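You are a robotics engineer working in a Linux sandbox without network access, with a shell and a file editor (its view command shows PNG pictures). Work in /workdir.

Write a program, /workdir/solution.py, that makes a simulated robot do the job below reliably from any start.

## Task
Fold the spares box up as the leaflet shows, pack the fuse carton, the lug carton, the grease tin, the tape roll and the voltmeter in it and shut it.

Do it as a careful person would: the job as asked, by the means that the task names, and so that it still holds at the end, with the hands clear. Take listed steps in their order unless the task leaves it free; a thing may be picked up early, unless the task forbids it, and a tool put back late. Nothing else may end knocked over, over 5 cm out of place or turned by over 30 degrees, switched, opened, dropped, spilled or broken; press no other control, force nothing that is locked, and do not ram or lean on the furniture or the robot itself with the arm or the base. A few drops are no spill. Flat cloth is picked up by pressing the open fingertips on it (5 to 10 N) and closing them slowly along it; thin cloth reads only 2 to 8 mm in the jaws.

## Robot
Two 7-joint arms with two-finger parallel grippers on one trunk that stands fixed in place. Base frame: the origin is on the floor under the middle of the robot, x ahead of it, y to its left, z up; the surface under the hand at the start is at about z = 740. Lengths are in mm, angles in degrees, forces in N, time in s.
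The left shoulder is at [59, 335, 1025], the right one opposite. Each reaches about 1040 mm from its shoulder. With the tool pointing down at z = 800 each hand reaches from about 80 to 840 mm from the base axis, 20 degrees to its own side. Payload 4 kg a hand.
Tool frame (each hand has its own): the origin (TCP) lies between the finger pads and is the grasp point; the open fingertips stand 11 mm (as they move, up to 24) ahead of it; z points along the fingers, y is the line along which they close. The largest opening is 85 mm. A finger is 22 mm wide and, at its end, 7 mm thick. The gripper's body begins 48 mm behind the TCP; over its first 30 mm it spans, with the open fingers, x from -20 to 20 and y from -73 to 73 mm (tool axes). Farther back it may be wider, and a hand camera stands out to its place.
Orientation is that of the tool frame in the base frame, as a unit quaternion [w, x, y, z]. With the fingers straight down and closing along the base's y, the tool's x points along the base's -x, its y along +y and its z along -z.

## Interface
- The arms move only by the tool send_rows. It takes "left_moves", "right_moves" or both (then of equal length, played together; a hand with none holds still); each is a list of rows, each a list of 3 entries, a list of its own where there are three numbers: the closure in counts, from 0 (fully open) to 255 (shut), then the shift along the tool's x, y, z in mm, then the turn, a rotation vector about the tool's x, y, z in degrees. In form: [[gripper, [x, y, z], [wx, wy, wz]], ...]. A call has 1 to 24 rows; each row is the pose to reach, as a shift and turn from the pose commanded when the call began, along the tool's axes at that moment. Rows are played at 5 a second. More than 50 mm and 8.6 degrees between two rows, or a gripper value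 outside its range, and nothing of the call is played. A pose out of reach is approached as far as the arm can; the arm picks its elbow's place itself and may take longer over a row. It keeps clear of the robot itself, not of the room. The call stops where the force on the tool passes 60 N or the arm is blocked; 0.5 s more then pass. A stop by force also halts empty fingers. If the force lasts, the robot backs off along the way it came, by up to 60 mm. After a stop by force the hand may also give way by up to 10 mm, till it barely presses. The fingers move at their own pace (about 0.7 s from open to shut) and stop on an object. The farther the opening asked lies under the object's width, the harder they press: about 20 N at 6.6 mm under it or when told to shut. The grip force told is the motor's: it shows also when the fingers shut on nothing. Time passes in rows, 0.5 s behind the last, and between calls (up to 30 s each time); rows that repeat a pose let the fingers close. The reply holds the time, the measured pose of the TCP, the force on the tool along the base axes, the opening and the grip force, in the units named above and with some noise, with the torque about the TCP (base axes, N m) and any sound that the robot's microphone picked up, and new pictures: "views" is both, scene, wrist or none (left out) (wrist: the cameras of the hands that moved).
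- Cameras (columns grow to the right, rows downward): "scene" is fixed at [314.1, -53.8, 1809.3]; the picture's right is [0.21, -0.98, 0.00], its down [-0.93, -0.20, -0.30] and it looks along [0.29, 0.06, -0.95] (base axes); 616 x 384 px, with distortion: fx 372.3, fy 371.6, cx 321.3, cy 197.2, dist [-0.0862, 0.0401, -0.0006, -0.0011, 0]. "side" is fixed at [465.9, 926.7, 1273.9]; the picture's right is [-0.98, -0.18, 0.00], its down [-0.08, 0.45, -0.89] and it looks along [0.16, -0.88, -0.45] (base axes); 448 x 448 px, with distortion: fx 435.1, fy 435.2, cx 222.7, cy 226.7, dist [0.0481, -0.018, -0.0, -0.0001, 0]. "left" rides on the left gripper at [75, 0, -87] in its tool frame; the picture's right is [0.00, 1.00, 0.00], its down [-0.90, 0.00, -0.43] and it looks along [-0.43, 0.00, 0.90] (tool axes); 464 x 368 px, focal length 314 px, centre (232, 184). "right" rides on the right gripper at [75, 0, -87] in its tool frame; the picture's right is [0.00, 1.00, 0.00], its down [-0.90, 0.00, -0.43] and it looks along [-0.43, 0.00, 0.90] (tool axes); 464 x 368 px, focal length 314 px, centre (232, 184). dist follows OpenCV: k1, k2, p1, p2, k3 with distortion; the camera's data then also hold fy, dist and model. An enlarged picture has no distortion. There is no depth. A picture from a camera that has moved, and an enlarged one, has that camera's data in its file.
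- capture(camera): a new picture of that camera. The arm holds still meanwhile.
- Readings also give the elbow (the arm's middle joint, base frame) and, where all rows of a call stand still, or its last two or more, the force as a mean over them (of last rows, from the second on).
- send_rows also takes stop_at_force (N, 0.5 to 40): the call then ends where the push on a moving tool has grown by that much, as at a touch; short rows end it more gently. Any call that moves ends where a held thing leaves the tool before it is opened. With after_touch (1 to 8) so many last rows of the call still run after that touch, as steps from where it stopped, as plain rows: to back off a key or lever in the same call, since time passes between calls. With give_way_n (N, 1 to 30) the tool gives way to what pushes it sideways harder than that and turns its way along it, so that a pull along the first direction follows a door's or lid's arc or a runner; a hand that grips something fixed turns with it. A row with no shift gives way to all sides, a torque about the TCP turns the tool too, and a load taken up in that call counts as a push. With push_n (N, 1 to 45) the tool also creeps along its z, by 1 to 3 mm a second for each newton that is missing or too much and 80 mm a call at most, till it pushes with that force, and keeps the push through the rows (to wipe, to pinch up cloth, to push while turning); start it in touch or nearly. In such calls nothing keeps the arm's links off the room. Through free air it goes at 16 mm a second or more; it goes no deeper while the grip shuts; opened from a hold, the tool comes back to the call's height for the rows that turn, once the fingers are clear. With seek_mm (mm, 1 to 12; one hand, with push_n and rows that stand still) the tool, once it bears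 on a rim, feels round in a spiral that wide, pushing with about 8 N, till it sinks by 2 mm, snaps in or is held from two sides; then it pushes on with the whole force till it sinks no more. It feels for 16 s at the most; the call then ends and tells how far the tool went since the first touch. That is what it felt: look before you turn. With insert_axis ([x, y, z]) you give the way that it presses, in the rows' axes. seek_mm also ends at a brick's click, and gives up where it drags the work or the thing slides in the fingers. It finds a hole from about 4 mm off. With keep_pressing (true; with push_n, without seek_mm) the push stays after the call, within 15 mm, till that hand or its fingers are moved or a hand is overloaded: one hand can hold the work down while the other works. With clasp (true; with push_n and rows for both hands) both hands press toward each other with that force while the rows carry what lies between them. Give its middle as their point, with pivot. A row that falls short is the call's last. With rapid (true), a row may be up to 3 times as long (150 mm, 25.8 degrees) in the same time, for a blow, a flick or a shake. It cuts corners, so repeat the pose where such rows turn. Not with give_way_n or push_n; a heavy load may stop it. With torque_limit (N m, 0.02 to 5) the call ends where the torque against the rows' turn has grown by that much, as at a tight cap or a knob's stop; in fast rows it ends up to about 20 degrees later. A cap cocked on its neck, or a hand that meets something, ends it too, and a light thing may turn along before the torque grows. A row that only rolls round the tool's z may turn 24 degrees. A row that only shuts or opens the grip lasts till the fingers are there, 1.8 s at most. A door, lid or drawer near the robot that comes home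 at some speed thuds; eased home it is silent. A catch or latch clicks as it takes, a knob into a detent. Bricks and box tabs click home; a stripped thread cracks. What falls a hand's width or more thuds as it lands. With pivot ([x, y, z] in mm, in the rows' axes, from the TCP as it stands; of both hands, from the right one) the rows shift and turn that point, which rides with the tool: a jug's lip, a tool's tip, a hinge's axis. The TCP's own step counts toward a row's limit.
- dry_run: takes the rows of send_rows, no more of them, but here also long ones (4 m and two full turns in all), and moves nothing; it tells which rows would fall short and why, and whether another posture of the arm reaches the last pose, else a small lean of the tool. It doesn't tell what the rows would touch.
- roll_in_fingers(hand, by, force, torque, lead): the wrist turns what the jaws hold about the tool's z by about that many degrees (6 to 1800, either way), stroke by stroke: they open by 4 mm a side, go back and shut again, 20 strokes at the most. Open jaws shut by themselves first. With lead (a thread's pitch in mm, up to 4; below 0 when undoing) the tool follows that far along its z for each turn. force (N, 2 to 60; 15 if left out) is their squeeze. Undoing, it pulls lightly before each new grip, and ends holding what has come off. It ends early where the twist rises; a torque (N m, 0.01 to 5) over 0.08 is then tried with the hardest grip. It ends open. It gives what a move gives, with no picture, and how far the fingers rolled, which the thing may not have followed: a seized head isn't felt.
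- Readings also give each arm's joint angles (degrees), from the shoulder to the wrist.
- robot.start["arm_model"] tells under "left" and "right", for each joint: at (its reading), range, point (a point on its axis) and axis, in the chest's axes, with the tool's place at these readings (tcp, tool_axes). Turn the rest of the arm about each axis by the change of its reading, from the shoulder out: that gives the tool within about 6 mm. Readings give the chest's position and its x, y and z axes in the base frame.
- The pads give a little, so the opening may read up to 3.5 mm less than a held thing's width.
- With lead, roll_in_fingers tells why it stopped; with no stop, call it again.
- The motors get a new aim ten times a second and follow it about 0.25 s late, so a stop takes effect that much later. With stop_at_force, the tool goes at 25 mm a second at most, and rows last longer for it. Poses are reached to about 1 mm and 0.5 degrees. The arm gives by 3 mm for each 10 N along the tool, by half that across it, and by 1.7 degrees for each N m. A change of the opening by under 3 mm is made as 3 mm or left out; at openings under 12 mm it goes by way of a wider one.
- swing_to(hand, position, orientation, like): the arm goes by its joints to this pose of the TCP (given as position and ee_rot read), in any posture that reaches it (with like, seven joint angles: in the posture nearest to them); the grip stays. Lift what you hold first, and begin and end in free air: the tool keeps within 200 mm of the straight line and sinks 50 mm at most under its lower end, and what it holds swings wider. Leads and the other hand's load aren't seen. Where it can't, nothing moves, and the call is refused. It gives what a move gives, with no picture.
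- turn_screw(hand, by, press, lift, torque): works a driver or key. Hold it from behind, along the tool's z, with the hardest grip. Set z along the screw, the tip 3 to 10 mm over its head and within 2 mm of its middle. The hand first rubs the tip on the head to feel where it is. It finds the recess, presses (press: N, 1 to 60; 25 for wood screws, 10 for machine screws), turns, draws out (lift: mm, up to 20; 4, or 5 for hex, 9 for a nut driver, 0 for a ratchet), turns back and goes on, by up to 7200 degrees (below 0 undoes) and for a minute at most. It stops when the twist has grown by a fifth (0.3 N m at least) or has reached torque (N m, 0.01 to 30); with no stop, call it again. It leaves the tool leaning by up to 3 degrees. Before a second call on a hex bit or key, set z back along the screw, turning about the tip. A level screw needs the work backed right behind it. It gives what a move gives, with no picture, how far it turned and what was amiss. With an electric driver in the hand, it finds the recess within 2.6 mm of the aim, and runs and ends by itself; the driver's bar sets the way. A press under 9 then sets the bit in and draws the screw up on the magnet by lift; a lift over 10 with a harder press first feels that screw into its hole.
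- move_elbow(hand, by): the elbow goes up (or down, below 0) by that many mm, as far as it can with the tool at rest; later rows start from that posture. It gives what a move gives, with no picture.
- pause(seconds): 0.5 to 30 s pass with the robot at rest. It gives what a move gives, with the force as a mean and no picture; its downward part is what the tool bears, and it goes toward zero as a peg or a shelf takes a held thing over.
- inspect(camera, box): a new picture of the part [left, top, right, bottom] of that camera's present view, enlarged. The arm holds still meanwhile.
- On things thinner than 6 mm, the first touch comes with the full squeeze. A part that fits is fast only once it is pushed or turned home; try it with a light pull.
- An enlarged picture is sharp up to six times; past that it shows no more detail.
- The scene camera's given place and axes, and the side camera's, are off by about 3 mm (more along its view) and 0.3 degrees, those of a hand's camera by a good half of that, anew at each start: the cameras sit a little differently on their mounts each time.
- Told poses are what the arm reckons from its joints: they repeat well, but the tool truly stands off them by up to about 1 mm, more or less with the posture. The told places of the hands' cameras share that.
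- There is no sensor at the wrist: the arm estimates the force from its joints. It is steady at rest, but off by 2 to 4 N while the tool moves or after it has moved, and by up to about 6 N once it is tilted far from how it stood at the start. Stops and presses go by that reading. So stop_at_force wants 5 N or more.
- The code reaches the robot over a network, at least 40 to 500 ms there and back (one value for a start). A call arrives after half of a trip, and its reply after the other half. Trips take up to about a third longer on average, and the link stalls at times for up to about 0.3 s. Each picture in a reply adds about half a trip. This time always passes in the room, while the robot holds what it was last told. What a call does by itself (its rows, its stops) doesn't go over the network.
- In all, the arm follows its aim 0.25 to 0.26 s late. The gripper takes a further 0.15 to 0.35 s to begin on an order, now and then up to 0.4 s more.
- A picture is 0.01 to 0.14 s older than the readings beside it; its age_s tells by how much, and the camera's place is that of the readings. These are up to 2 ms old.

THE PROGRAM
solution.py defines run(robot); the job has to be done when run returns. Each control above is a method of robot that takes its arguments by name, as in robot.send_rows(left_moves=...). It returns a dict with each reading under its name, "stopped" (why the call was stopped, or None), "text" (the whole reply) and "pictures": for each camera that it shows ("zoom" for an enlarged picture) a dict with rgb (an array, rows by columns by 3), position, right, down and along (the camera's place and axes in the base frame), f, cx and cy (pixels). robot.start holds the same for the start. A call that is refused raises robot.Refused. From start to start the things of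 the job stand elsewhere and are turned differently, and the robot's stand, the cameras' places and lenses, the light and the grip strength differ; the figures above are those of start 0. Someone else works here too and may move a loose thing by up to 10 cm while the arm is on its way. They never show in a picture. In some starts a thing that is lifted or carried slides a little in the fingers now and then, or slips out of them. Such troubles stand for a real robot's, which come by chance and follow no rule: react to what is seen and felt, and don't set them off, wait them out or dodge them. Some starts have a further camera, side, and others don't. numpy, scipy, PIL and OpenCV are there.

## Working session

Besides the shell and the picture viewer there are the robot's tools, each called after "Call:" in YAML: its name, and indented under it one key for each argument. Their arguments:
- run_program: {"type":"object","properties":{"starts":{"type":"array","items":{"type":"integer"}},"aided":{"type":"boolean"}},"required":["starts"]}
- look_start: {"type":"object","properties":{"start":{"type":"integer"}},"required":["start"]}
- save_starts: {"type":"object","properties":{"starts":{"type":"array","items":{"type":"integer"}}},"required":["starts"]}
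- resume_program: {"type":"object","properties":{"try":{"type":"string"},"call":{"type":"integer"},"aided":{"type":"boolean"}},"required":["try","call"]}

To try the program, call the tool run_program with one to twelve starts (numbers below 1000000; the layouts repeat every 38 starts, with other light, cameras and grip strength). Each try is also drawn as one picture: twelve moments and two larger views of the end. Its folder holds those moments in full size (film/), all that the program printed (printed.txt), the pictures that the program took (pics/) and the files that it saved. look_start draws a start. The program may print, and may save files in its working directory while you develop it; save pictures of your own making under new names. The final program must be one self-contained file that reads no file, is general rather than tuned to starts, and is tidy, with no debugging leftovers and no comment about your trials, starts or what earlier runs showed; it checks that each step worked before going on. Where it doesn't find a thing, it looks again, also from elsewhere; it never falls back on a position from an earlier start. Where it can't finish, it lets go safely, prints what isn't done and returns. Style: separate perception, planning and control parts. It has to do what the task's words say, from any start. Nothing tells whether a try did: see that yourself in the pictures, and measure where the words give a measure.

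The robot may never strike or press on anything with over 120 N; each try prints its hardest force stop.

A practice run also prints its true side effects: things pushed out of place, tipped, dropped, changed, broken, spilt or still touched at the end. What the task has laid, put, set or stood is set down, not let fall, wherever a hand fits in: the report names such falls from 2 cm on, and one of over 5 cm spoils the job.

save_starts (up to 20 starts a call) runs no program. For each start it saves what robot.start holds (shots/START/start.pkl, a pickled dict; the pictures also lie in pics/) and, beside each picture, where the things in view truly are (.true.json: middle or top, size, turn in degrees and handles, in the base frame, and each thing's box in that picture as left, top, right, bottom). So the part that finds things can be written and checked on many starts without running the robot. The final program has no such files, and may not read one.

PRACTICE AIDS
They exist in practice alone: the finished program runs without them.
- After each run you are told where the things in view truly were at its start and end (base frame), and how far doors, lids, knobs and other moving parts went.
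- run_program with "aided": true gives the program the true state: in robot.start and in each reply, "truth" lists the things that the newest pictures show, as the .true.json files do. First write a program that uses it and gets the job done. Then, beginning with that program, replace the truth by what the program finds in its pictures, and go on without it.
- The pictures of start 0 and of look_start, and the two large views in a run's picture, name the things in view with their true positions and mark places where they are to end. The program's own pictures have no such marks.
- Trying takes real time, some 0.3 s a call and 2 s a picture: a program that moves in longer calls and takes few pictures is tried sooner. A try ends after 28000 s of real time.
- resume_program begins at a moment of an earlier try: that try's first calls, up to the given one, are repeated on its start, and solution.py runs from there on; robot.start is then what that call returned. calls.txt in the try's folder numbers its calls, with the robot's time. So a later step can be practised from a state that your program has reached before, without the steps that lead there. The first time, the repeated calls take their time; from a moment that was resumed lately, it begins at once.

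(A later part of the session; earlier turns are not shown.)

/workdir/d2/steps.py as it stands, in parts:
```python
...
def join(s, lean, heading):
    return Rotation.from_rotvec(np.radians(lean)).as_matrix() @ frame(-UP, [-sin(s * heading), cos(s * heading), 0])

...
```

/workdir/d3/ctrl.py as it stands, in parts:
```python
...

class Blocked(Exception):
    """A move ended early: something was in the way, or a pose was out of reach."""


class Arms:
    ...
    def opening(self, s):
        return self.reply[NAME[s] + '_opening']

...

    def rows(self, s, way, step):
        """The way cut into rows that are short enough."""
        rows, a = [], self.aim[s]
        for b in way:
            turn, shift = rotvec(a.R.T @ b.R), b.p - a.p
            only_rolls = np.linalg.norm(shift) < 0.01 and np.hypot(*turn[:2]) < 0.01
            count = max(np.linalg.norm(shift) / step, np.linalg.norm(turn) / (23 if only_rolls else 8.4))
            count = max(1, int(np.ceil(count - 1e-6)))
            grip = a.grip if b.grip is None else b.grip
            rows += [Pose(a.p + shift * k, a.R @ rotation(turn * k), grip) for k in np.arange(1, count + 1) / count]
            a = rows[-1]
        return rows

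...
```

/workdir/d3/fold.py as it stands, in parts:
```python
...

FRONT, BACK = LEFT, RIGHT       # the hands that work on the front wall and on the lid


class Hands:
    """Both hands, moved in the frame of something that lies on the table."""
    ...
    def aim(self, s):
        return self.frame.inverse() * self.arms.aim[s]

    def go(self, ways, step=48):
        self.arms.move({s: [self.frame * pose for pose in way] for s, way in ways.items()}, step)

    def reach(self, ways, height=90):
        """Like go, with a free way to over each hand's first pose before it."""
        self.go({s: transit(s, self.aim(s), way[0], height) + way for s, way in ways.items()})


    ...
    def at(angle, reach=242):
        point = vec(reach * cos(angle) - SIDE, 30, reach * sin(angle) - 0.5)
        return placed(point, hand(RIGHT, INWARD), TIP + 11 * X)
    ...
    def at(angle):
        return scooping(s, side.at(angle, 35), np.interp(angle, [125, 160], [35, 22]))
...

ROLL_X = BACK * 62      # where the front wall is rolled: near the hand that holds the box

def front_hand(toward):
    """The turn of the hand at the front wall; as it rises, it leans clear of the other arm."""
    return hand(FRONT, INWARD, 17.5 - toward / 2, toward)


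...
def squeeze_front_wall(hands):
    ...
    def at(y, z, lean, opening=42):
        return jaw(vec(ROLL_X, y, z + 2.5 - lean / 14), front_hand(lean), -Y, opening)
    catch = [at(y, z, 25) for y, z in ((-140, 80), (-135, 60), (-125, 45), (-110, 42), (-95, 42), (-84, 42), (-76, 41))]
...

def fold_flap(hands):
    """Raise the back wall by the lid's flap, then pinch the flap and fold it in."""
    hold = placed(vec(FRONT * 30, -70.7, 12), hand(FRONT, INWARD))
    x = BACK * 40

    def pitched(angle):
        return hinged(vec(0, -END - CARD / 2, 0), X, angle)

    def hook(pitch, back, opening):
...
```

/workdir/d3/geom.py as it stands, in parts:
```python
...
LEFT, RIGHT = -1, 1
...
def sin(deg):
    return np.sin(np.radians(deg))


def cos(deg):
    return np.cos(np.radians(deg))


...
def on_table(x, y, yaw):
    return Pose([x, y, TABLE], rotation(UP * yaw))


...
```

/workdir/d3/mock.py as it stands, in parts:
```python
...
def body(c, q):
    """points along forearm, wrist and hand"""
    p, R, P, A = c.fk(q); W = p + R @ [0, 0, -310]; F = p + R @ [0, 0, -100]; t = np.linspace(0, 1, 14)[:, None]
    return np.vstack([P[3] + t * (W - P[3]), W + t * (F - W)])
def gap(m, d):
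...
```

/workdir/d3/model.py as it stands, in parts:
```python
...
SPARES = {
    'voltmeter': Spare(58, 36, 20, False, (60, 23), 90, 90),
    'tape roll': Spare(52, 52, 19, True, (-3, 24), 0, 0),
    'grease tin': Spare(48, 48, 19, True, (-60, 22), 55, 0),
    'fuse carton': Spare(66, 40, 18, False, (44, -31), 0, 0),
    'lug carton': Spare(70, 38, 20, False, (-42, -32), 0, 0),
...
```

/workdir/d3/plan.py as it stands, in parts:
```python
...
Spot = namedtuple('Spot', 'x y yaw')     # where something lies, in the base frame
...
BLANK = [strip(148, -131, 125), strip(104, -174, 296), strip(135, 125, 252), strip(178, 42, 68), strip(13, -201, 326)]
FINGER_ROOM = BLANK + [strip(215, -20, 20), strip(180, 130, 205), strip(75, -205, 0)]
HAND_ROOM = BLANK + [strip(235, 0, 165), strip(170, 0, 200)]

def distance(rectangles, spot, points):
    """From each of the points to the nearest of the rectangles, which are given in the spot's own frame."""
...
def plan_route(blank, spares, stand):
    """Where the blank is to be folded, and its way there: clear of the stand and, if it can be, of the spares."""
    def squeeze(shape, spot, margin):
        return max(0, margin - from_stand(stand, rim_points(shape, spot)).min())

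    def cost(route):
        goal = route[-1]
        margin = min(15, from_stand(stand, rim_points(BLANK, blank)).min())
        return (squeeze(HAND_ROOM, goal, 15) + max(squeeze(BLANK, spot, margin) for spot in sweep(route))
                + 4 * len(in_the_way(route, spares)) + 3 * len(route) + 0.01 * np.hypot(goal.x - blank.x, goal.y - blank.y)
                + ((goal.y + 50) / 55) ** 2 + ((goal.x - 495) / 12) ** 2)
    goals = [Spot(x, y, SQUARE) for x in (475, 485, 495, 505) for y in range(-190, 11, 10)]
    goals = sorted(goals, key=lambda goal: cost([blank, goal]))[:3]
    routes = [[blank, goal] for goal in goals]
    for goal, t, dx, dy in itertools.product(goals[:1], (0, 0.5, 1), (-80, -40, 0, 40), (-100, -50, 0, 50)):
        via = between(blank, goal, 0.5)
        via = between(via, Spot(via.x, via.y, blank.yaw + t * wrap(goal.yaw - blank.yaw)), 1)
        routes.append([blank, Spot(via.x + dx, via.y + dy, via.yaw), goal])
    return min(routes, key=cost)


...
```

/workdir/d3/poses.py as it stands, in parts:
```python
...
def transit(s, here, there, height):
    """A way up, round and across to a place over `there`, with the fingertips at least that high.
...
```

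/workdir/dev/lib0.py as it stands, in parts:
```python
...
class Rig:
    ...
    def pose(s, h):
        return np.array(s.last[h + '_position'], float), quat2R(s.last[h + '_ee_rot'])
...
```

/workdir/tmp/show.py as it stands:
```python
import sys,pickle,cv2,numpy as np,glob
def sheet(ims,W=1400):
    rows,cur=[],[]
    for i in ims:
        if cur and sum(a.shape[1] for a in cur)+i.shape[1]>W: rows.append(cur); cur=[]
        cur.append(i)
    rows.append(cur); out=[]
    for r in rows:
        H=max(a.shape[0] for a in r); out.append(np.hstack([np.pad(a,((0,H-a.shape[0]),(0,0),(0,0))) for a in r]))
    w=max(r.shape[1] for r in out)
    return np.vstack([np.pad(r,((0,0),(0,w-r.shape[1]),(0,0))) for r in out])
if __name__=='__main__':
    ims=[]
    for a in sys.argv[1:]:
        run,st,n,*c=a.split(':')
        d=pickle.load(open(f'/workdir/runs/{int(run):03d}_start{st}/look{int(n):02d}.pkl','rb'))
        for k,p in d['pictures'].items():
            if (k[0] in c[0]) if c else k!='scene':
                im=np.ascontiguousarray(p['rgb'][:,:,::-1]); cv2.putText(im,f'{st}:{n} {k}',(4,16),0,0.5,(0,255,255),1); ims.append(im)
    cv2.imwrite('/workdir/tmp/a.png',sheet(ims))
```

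View /workdir/tmp/a.png

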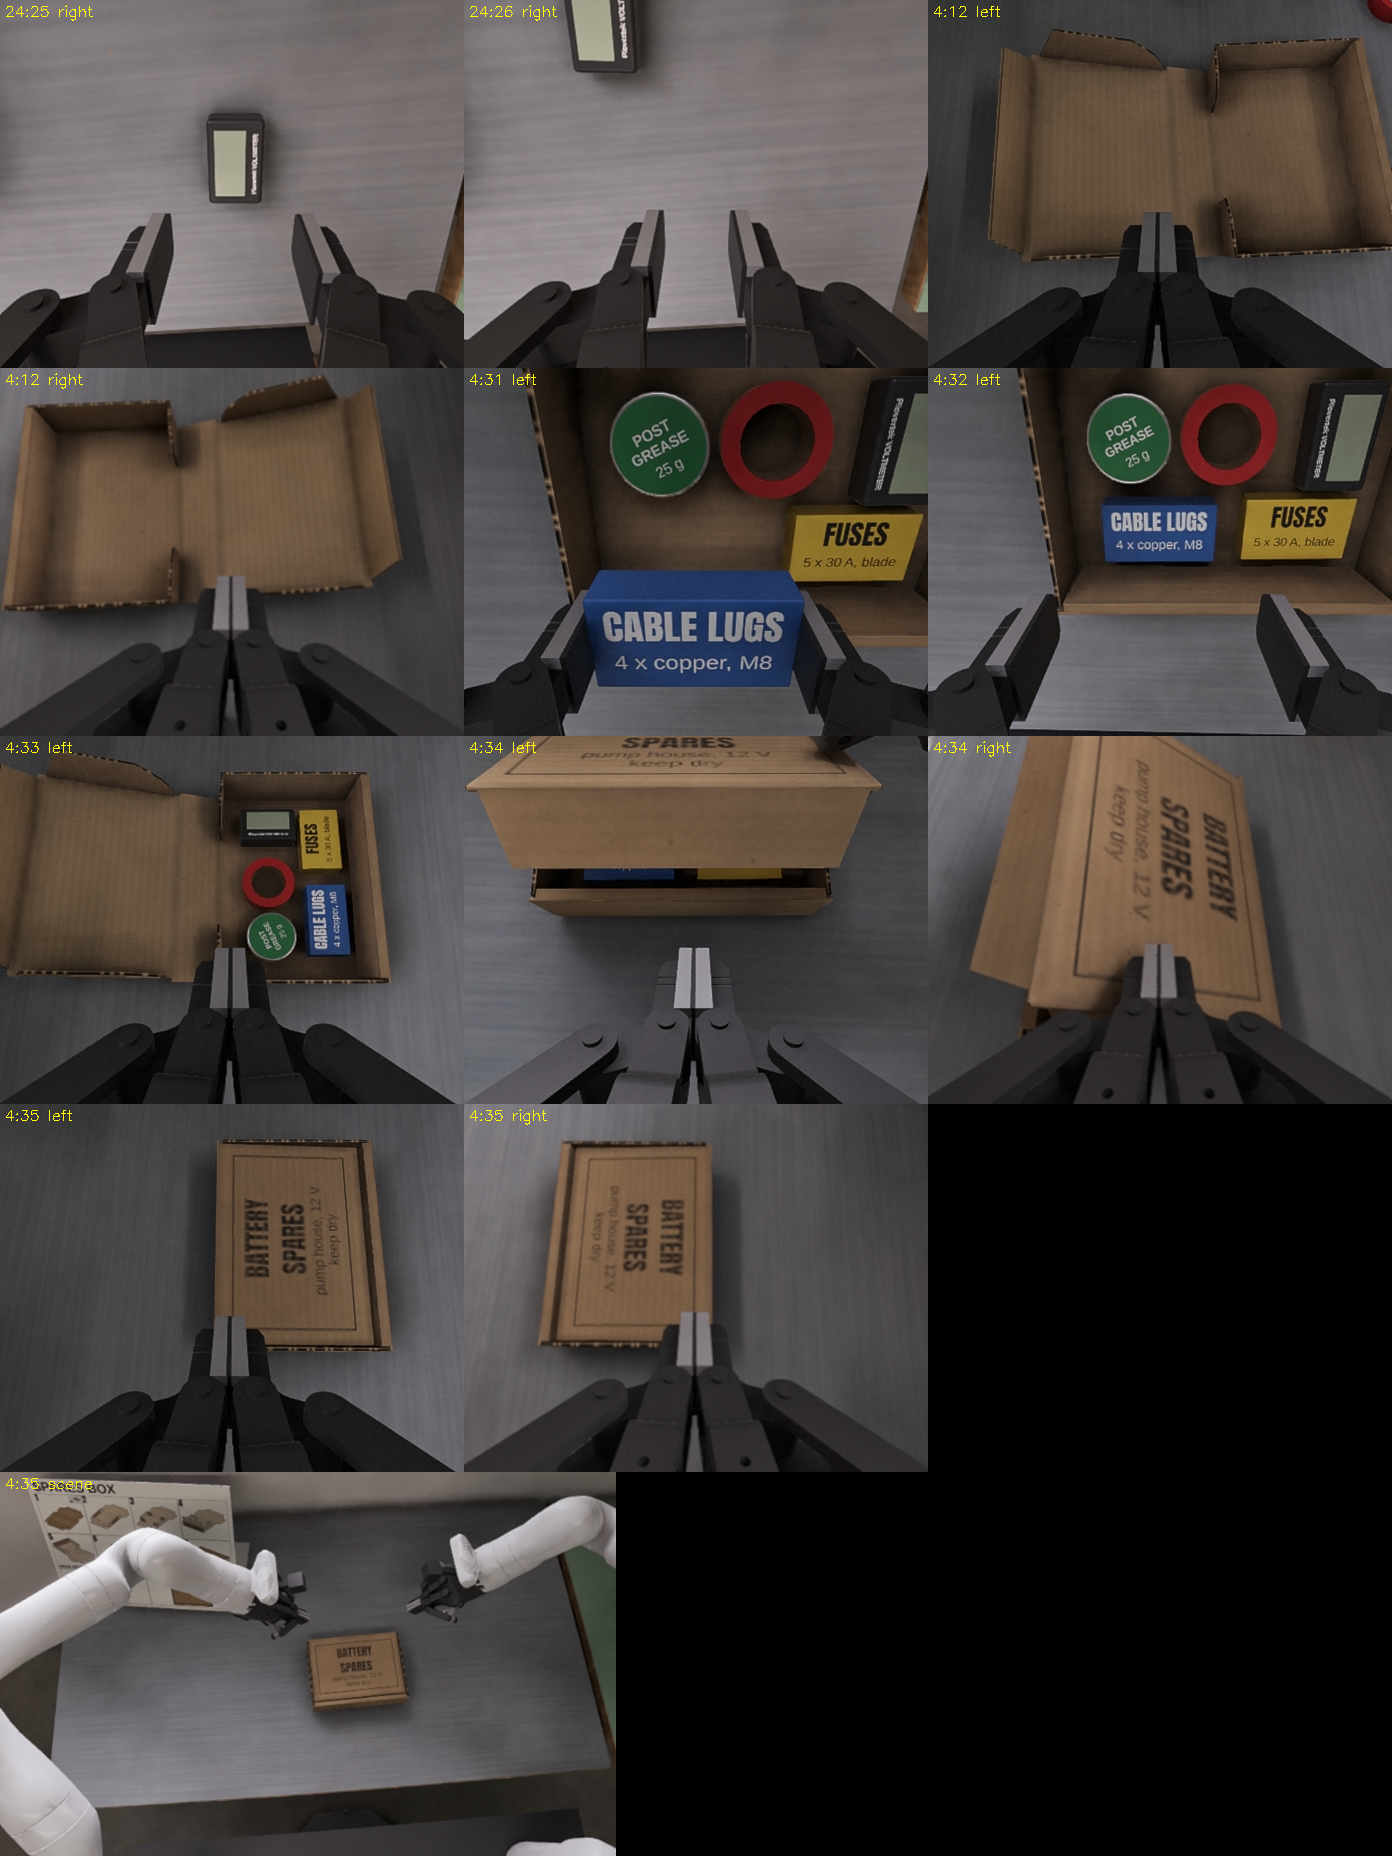

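```bash
cd /workdir; python - <<'EOF'
p='d3/mock.py'; s=open(p).read()
s=s.replace("return np.vstack([P[3] + t * (W - P[3]), W + t * (F - W)])","return np.vstack([P[3] + t * (W - P[3]), W + t * (F - W), P[1] + t * (P[3] - P[1])])")
open(p,'w').write(s)
EOF
cat > tmp/m2.sh <<'EOF'
for c in "$@"; do echo -n "$c: "; python tmp/t2.py $c 0 0 | grep -v "^{" | sed -E 's/ +[0-9.]+s \| psi +(-?[0-9]+) j4\[ *([0-9]+), *([0-9]+)\] j5\[[^]]*\] j6\[ *(-?[0-9]+),[^|]*\| psi +(-?[0-9]+) j4\[ *([0-9]+), *([0-9]+)\] j5\[[^]]*\] j6\[ *(-?[0-9]+),.*gap ([0-9]+) .([0-9]+), ([0-9]+).*/:\4,\8,g\9/' | tr '\n' ' '; echo; done
EOF
python tmp/t2.py 488 -180 0 0 v | grep -A1 "^\[" | cut -c1-200;  python tmp/t2.py 489 -160 0 0 v | grep -A1 "^\[" | cut -c1-250; python tmp/t2.py 497 -109 0 0 v | grep -A1 "^\[" | cut -c1-300
python - <<'EOF'
p='/workdir/d3/fold.py'; s=open(p).read()
a=s.index("ROLL_X = "); b=s.index("def fold_flap")
part=s[a:b].replace("FRONT","ROLLER").replace("BACK","HOLDER")
part=part.replace("ROLL_X = HOLDER * 62      # where the front wall is rolled: near the hand that holds the box","ROLLER, HOLDER = RIGHT, LEFT    # the hand that rolls the front wall and the one that holds the box meanwhile\nROLL_X = HOLDER * 62            # where the wall is rolled")
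part=part.replace("17.5 - toward / 2","17.5 - 0.8 * toward").replace("z + 2.5 - lean / 14","z + 2.5 - lean / 10")
part=part.replace('''"""The turn of the hand at the front wall; as it rises, it leans clear of the other arm."""''','''"""The turn of the hand at the front wall; it leans clear of its own shoulder and of the other arm."""''')
s=s[:a]+part+"FRONT, BACK = LEFT, RIGHT       # the hands at the front wall and at the lid, while the lid is worked on\n\n\n"+s[b:]
s=s.replace("FRONT, BACK = LEFT, RIGHT       # the hands that work on the front wall and on the lid\n\n\nclass","\nclass")
s=s.replace('''        self.go({s: transit(s, self.aim(s), way[0], height) + way for s, way in ways.items()})''','''        self.go({s: self.free_way(s, way[0], height) + way for s, way in ways.items()})

    def free_way(self, s, pose, height):
        """A transit that lasts long enough for the fingers to take their new opening."""
        way = transit(s, self.aim(s), pose, height)
        if way[0].grip == pose.grip:
            return way
        lift, whole = (len(self.arms.rows(s, [self.frame * step for step in part])) for part in (way[:1], way))
        return way + way[-1:] * (GRIP_ROWS + lift - whole)''')
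open(p,'w').write(s)
p='/workdir/d3/ctrl.py'; s=open(p).read()
s=s.replace("def rows(self, s, way, step):","def rows(self, s, way, step=48):").replace("control\n\n\nclass Blocked","control\n\nGRIP_ROWS = 7       # rows that the fingers may need to follow an order\n\n\nclass Blocked")
open(p,'w').write(s)
EOF
bash tmp/m2.sh "475 -190" "505 -190" "485 -130" "475 -70" "505 -70" "475 -20" "505 -20"
```

```text
[352, 325, 299, 275, 256, 229, 222, 171, 125, 87, 73, 80, 93, 91, 89, 89, 89, 90, 90, 91, 91, 92, 93, 93, 94, 94, 93, 93, 90, 83, 79, 76, 72, 69, 68, 66, 65, 68, 64, 68, 74, 84, 97, 114, 120, 120, 126
roll   20.3s | psi  -8 j4[  62,  83] j5[ -32,  18] j6[  41,  71] j7[  -8,  85] | psi -18 j4[  78,  93] j5[ -44, -17] j6[  58,  79] j7[   9, 122] gap 64 (13, 34)
[352, 325, 299, 275, 256, 229, 230, 185, 139, 103, 90, 97, 110, 108, 106, 106, 106, 107, 107, 107, 108, 108, 109, 110, 109, 109, 108, 107, 104, 99, 95, 91, 87, 85, 82, 80, 80, 81, 76, 80, 85, 94, 106, 122, 124, 124, 130, 130, 130, 128, 127, 125, 124,
roll   20.3s | psi  -6 j4[  67,  84] j5[ -30,  22] j6[  38,  68] j7[ -11,  86] | psi -17 j4[  77,  93] j5[ -44, -16] j6[  58,  77] j7[   7, 120] gap 76 (13, 34)
[352, 325, 299, 275, 256, 229, 230, 218, 176, 141, 131, 141, 153, 151, 148, 148, 148, 149, 150, 150, 150, 150, 150, 149, 149, 148, 147, 146, 144, 139, 134, 131, 126, 122, 120, 117, 115, 114, 111, 112, 115, 120, 129, 135, 132, 135, 132, 133, 130, 128, 127, 125, 124, 123, 122, 123, 124, 124, 133, 141,
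roll   20.3s | psi  -3 j4[  75,  95] j5[ -28,  29] j6[  31,  64] j7[ -18,  89] | psi -15 j4[  73,  90] j5[ -45, -15] j6[  60,  79] j7[   0, 115] gap 111 (13, 35)
475 -190: edge:11,33,g336 tilt:31,53,g352 sides:10,43,g183 ears:12,18,g147 roll BLOCKED right row 14 out of reach [103.  48.  31. 145. 110.  15. -98.] roll:45,15,g230 sq:87,-38,g146 tabs:87,-45,g164 flap BLOCKED right row 13 out of reach [  21.   64.   83.   55.   90. -114. -175.] flap:45,-117,g101 look BLOCKED right row 11 out of reach [  22.   60.   83.   84.  100. -117.  -36.] wings:-9,-117,g207 lower:32,-117,g102 tuck:39,-117,g12 213.39999999999793 
505 -190: edge:18,36,g336 tilt:35,55,g352 sides:16,45,g183 ears:19,22,g147 roll:50,-18,g122 sq:93,8,g146 tabs:95,30,g164 flap:23,31,g160 wings:-4,16,g207 lower:33,52,g203 tuck:39,42,g157 249.09999999999684 
485 -130: edge:19,34,g336 tilt:34,47,g352 sides:12,37,g183 ears:12,20,g147 roll:46,8,g122 sq:80,14,g146 tabs:81,25,g164 flap:14,24,g160 wings:-7,8,g207 lower:23,42,g217 tuck:32,37,g157 248.89999999999685 
475 -70: edge:24,34,g336 tilt:36,40,g352 sides:13,30,g183 ears:9,22,g147 roll:47,22,g122 sq:72,18,g146 tabs:74,22,g164 flap:4,21,g160 wings:-7,2,g207 lower:15,33,g217 tuck:25,33,g157 248.89999999999685 
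505 -70: edge:28,37,g336 tilt:40,43,g352 sides:19,33,g183 ears:15,26,g147 roll:51,18,g122 sq:78,19,g146 tabs:79,25,g164 flap:3,27,g160 wings:-2,6,g207 lower:13,37,g217 tuck:25,37,g157 248.89999999999685 
475 -20: edge:30,35,g336 tilt:40,35,g352 sides:17,25,g183 ears:11,19,g147 roll:49,26,g122 sq:69,20,g146 tabs:70,22,g164 flap:-5,21,g160 wings:-5,-2,g207 lower:7,27,g217 tuck:18,27,g157 248.89999999999685 
505 -20: edge:33,39,g336 tilt:43,38,g352 sides:23,29,g183 ears:17,25,g147 roll:53,25,g122 sq:74,23,g146 tabs:75,25,g164 flap:-6,27,g160 wings:-0,2,g207 lower:6,33,g217 tuck:18,33,g157 248.89999999999685 
```

```bash
cd /workdir; sed -i 's/17.5 - 0.8 \* toward/17.5 - toward/; s/z + 2.5 - lean \/ 10, front_hand/z + abs(2.5 - lean \/ 7), front_hand/; s/z + 2.5 - lean \/ 10), front_hand/z + abs(2.5 - lean \/ 7)), front_hand/' d3/fold.py; grep -n "lean / 7" d3/fold.py; sed -i 's/strip(235, 0, 165), strip(170, 0, 200)/strip(212, 0, 170), strip(170, 0, 200)/; s/for x in (475, 485, 495, 505) for y in range(-190, 11, 10)/for x in (485, 495, 505) for y in range(-170, -29, 10)/; s/((goal.y + 50) \/ 55) \*\* 2/((goal.y + 60) \/ 45) ** 2/' d3/plan.py; bash tmp/m2.sh "485 -170" "505 -170" "485 -140" "485 -30" "505 -30"; python tmp/t3.py 7 19 24 28 | cut -c1-200
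```

```text
129:        return jaw(vec(ROLL_X, y, z + abs(2.5 - lean / 7)), front_hand(lean), -Y, opening)
485 -170: edge:15,34,g336 tilt:33,52,g352 sides:12,41,g183 ears:13,19,g147 roll:46,15,g122 sq:85,15,g146 tabs:86,25,g164 flap:20,27,g160 wings:-7,12,g207 lower:29,47,g206 tuck:37,38,g157 249.09999999999684 
505 -170: edge:19,36,g336 tilt:35,53,g352 sides:16,43,g183 ears:18,22,g147 roll:49,11,g122 sq:90,16,g146 tabs:91,27,g164 flap:19,30,g160 wings:-4,14,g207 lower:29,49,g217 tuck:37,42,g157 249.09999999999684 
485 -140: edge:18,34,g336 tilt:34,48,g352 sides:12,38,g183 ears:12,20,g147 roll:46,21,g122 sq:81,17,g146 tabs:82,24,g164 flap:15,26,g160 wings:-7,9,g207 lower:24,43,g217 tuck:33,38,g157 248.89999999999685 
485 -30: edge:30,36,g336 tilt:40,37,g352 sides:18,27,g183 ears:12,22,g147 roll:50,26,g122 sq:71,21,g146 tabs:73,23,g164 flap:-4,23,g160 wings:-4,-0,g207 lower:8,30,g217 tuck:19,30,g157 248.89999999999685 
505 -30: edge:32,39,g336 tilt:42,39,g352 sides:22,30,g183 ears:16,26,g147 roll:53,29,g122 sq:75,23,g146 tabs:76,25,g164 flap:-4,27,g160 wings:-1,3,g207 lower:7,35,g217 tuck:19,35,g157 248.89999999999685 
7 5 [524. -95. -96.] -> [[495.0, -160.0, -90.0]] ['taper', 'D', 'voltr', 'taper', 'grear', 'fusel', 'lug l'] 4 30 110 gap158 j7 130 ok
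19 5 [503. -53. -95.] -> [[495.0, -110.0, -90.0]] ['voltr', 'lug l', 'D', 'voltr', 'taper', 'greal', 'fusel', 'lug l'] 14 60 139 gap206 j7 112 ok
24 5 [ 555.    8. -149.] -> [[495.0, -90.0, -90.0]] ['voltr', 'taper', 'D', 'D', 'D', 'voltr', 'taper', 'greal', 'fusel', 'lug l'] 9 78 158 gap225 j7 156 ok
28 5 [ 397.   47. -106.] -> [[485.0, -80.0, -90.0]] ['voltr', 'D', 'voltr', 'taper', 'greal', 'fusel', 'lug l'] 9 36 117 gap237 j7 115 ok
```

```bash
cd /workdir; cat > tmp/lib.py <<'EOF'
import sys,json,glob,pickle,time,os
exec(''.join(open(f'/workdir/d3/{n}.py').read() for n in ('geom','model','poses','plan')))
sys.path.insert(0,'/workdir/tmp')
from show import sheet
np.set_printoptions(precision=1,suppress=True,linewidth=200)
def truth(n):
    T={}
    for f in glob.glob(f'/workdir/shots/{n}/pics/*.true.json'):
        for t in json.load(open(f))['things']: T[t['name']]=t
    return T
def start(n): return pickle.load(open(f'/workdir/shots/{n}/start.pkl','rb'))
def proj(c,P):
    d=np.asarray(P,float)-c['position']; z=d@c['along']; x=d@c['right']/z; y=d@c['down']/z
    if 'dist' in c:
        k1,k2,p1,p2,k3=c['dist']; r2=x*x+y*y; k=1+k1*r2+k2*r2**2
        x,y=x*k,y*k
    return np.stack([c['cx']+c['f']*x-.5,c['cy']+c.get('fy',c['f'])*y-.5],-1)
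def spot(t): return Spot(*t['centre'][:2],t['yaw'])
EOF
cat > tmp/c1.py <<'EOF'
exec(open('/workdir/tmp/lib.py').read())
rng=np.random.default_rng(0); S={}
for n in range(38):
    T=truth(n); st=start(n); B=spot(T['spares box'])
    for cam in ('left','right','scene'):
        c=st['pictures'][cam]; im=cv2.GaussianBlur(c['rgb'].astype('f4'),(0,0),0.7); H,W=im.shape[:2]
        def take(P,key):
            uv=proj(c,P).round().astype(int); ok=(uv[:,0]>0)&(uv[:,0]<W)&(uv[:,1]>0)&(uv[:,1]<(H if cam=='scene' else 215))
            if ok.sum()>30: S.setdefault(key,[]).append((n,cam,np.median(im[uv[ok,1],uv[ok,0]],0)))
        P=np.c_[rng.uniform(420,750,3000),rng.uniform(-450,200,3000),np.full(3000,740)]; d=distance(BLANK,B,P)
        take(P[d>15],'table'); take(P[d<-25],'card')
        for k in SPARES:
            a=rng.uniform(0,6.28,100); r=21 if k=='tape roll' else 16
            take(on_table(*spot(T[k])).at(np.c_[r*np.cos(a),r*np.sin(a),np.full(100,19)]),k)
for k,v in S.items():
    for grp in ('wrist','scene'):
        c=np.array([x[2] for x in v if (x[1]=='scene')==(grp=='scene')]); hsv=cv2.cvtColor((c/255).astype('f4')[None],cv2.COLOR_RGB2HSV)[0]
        l=np.log(c+2); q=lambda a: np.round(np.percentile(a,[0,10,50,90,100]),2).tolist()
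        print(k[:5],grp,len(c),'V',[int(x) for x in q(c.max(1))],'R/B',[round(x,2) for x in q(l[:,0]-l[:,2])],'G',[round(x,2) for x in q(l[:,1]-(l[:,0]+l[:,2])/2)])
ims=[]
for n in (1,9,17,22,30,35): ims+=[start(n)['pictures']['left']['rgb'][:,:,::-1]]
cv2.imwrite('/workdir/tmp/a.png',sheet(ims))
EOF
python tmp/c1.py
```

```text
table wrist 69 V [80, 91, 120, 144, 179] R/B [-0.15, -0.09, 0.0, 0.09, 0.16] G [-0.07, -0.05, -0.03, -0.01, 0.0]
table scene 38 V [70, 91, 120, 140, 209] R/B [-0.08, -0.04, 0.03, 0.11, 0.17] G [-0.06, -0.05, -0.03, -0.01, 0.01]
card wrist 75 V [102, 128, 156, 185, 219] R/B [0.25, 0.32, 0.4, 0.51, 0.61] G [-0.03, 0.01, 0.02, 0.04, 0.05]
card scene 38 V [107, 131, 157, 178, 206] R/B [0.25, 0.32, 0.41, 0.5, 0.57] G [-0.01, -0.0, 0.02, 0.04, 0.06]
greas wrist 30 V [85, 92, 135, 154, 183] R/B [-0.35, -0.31, -0.24, -0.15, -0.08] G [0.35, 0.4, 0.53, 0.59, 0.62]
greas scene 38 V [91, 101, 138, 169, 200] R/B [-0.27, -0.19, -0.11, -0.01, 0.14] G [-0.02, 0.16, 0.31, 0.42, 0.48]
fuse  wrist 27 V [126, 151, 183, 207, 225] R/B [0.63, 0.66, 0.82, 0.92, 1.12] G [0.22, 0.24, 0.3, 0.34, 0.37]
fuse  scene 38 V [99, 155, 180, 192, 228] R/B [0.06, 0.62, 0.8, 0.95, 1.04] G [-0.02, 0.18, 0.28, 0.32, 0.33]
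tape  wrist 26 V [125, 132, 167, 188, 197] R/B [0.79, 1.04, 1.17, 1.34, 1.38] G [-0.69, -0.66, -0.63, -0.53, -0.44]
tape  scene 38 V [97, 105, 137, 175, 193] R/B [0.04, 0.26, 0.83, 0.98, 1.01] G [-0.54, -0.51, -0.41, -0.06, -0.01]
voltm wrist 27 V [84, 98, 131, 157, 172] R/B [-0.01, 0.04, 0.11, 0.19, 0.25] G [-0.04, -0.02, 0.03, 0.06, 0.08]
voltm scene 38 V [46, 82, 105, 135, 194] R/B [-0.05, 0.01, 0.11, 0.17, 0.26] G [-0.07, -0.03, 0.01, 0.05, 0.06]
lug c wrist 26 V [108, 138, 161, 182, 218] R/B [-0.9, -0.85, -0.59, -0.46, -0.34] G [-0.11, -0.07, -0.05, -0.02, 0.0]
lug c scene 38 V [65, 139, 169, 187, 220] R/B [-0.73, -0.66, -0.5, -0.41, 0.0] G [-0.11, -0.07, -0.04, -0.0, 0.01]
```

View /workdir/tmp/a.png

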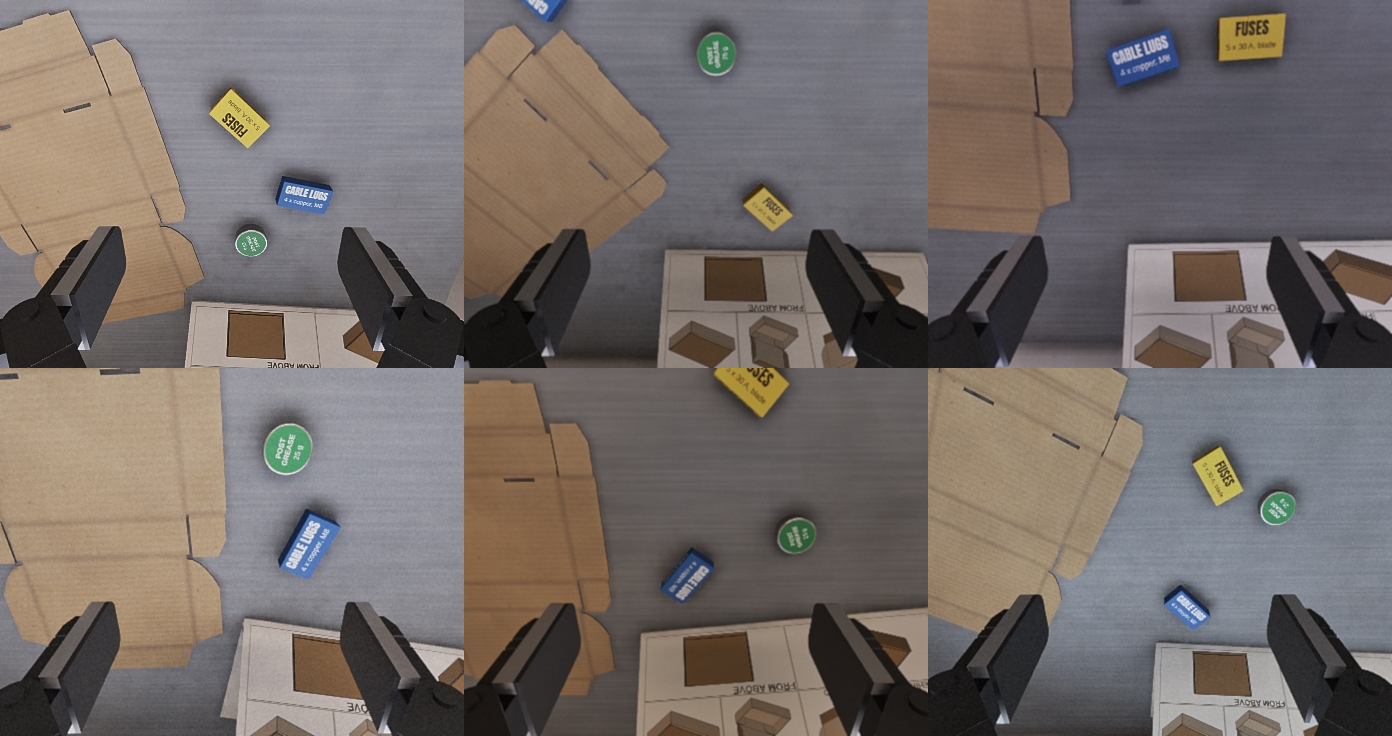

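```bash
cd /workdir; cat > tmp/c2.py <<'EOF'
exec(open('/workdir/tmp/lib.py').read())
ims=[]
def rect(c,t):
    st=Spot(*on_table(*t['centre'][:2],t['yaw']).at([210,-96.5,0])[:2],t['yaw']+180)
    a,b=np.meshgrid(np.arange(440,-20,-1.),np.arange(320,-20,-1.))
    P=on_table(*st).at(np.stack([a,-b*sin(30),b*cos(30)],-1))
    uv=proj(c,P).astype('f4'); im=cv2.remap(c['rgb'][:,:,::-1],uv[...,0],uv[...,1],cv2.INTER_LINEAR)
    for k in range(0,421,50): cv2.line(im,(440-k,0),(440-k,339),(255,255,0),1); cv2.line(im,(0,320-k),(459,320-k),(255,255,0),1)
    return im
for n in (7,24,28): ims.append(rect(start(n)['pictures']['scene'],truth(n)['leaflet']))
for n in (7,24,33):
    d=pickle.load(open(f'/workdir/runs/031_start{n}/look02.pkl','rb')); ims.append(rect(d['pictures']['left'],d['truth']['leaflet']))
cv2.imwrite('/workdir/tmp/a.png',sheet(ims))
EOF
python tmp/c2.py
```

```text
(no output)
```

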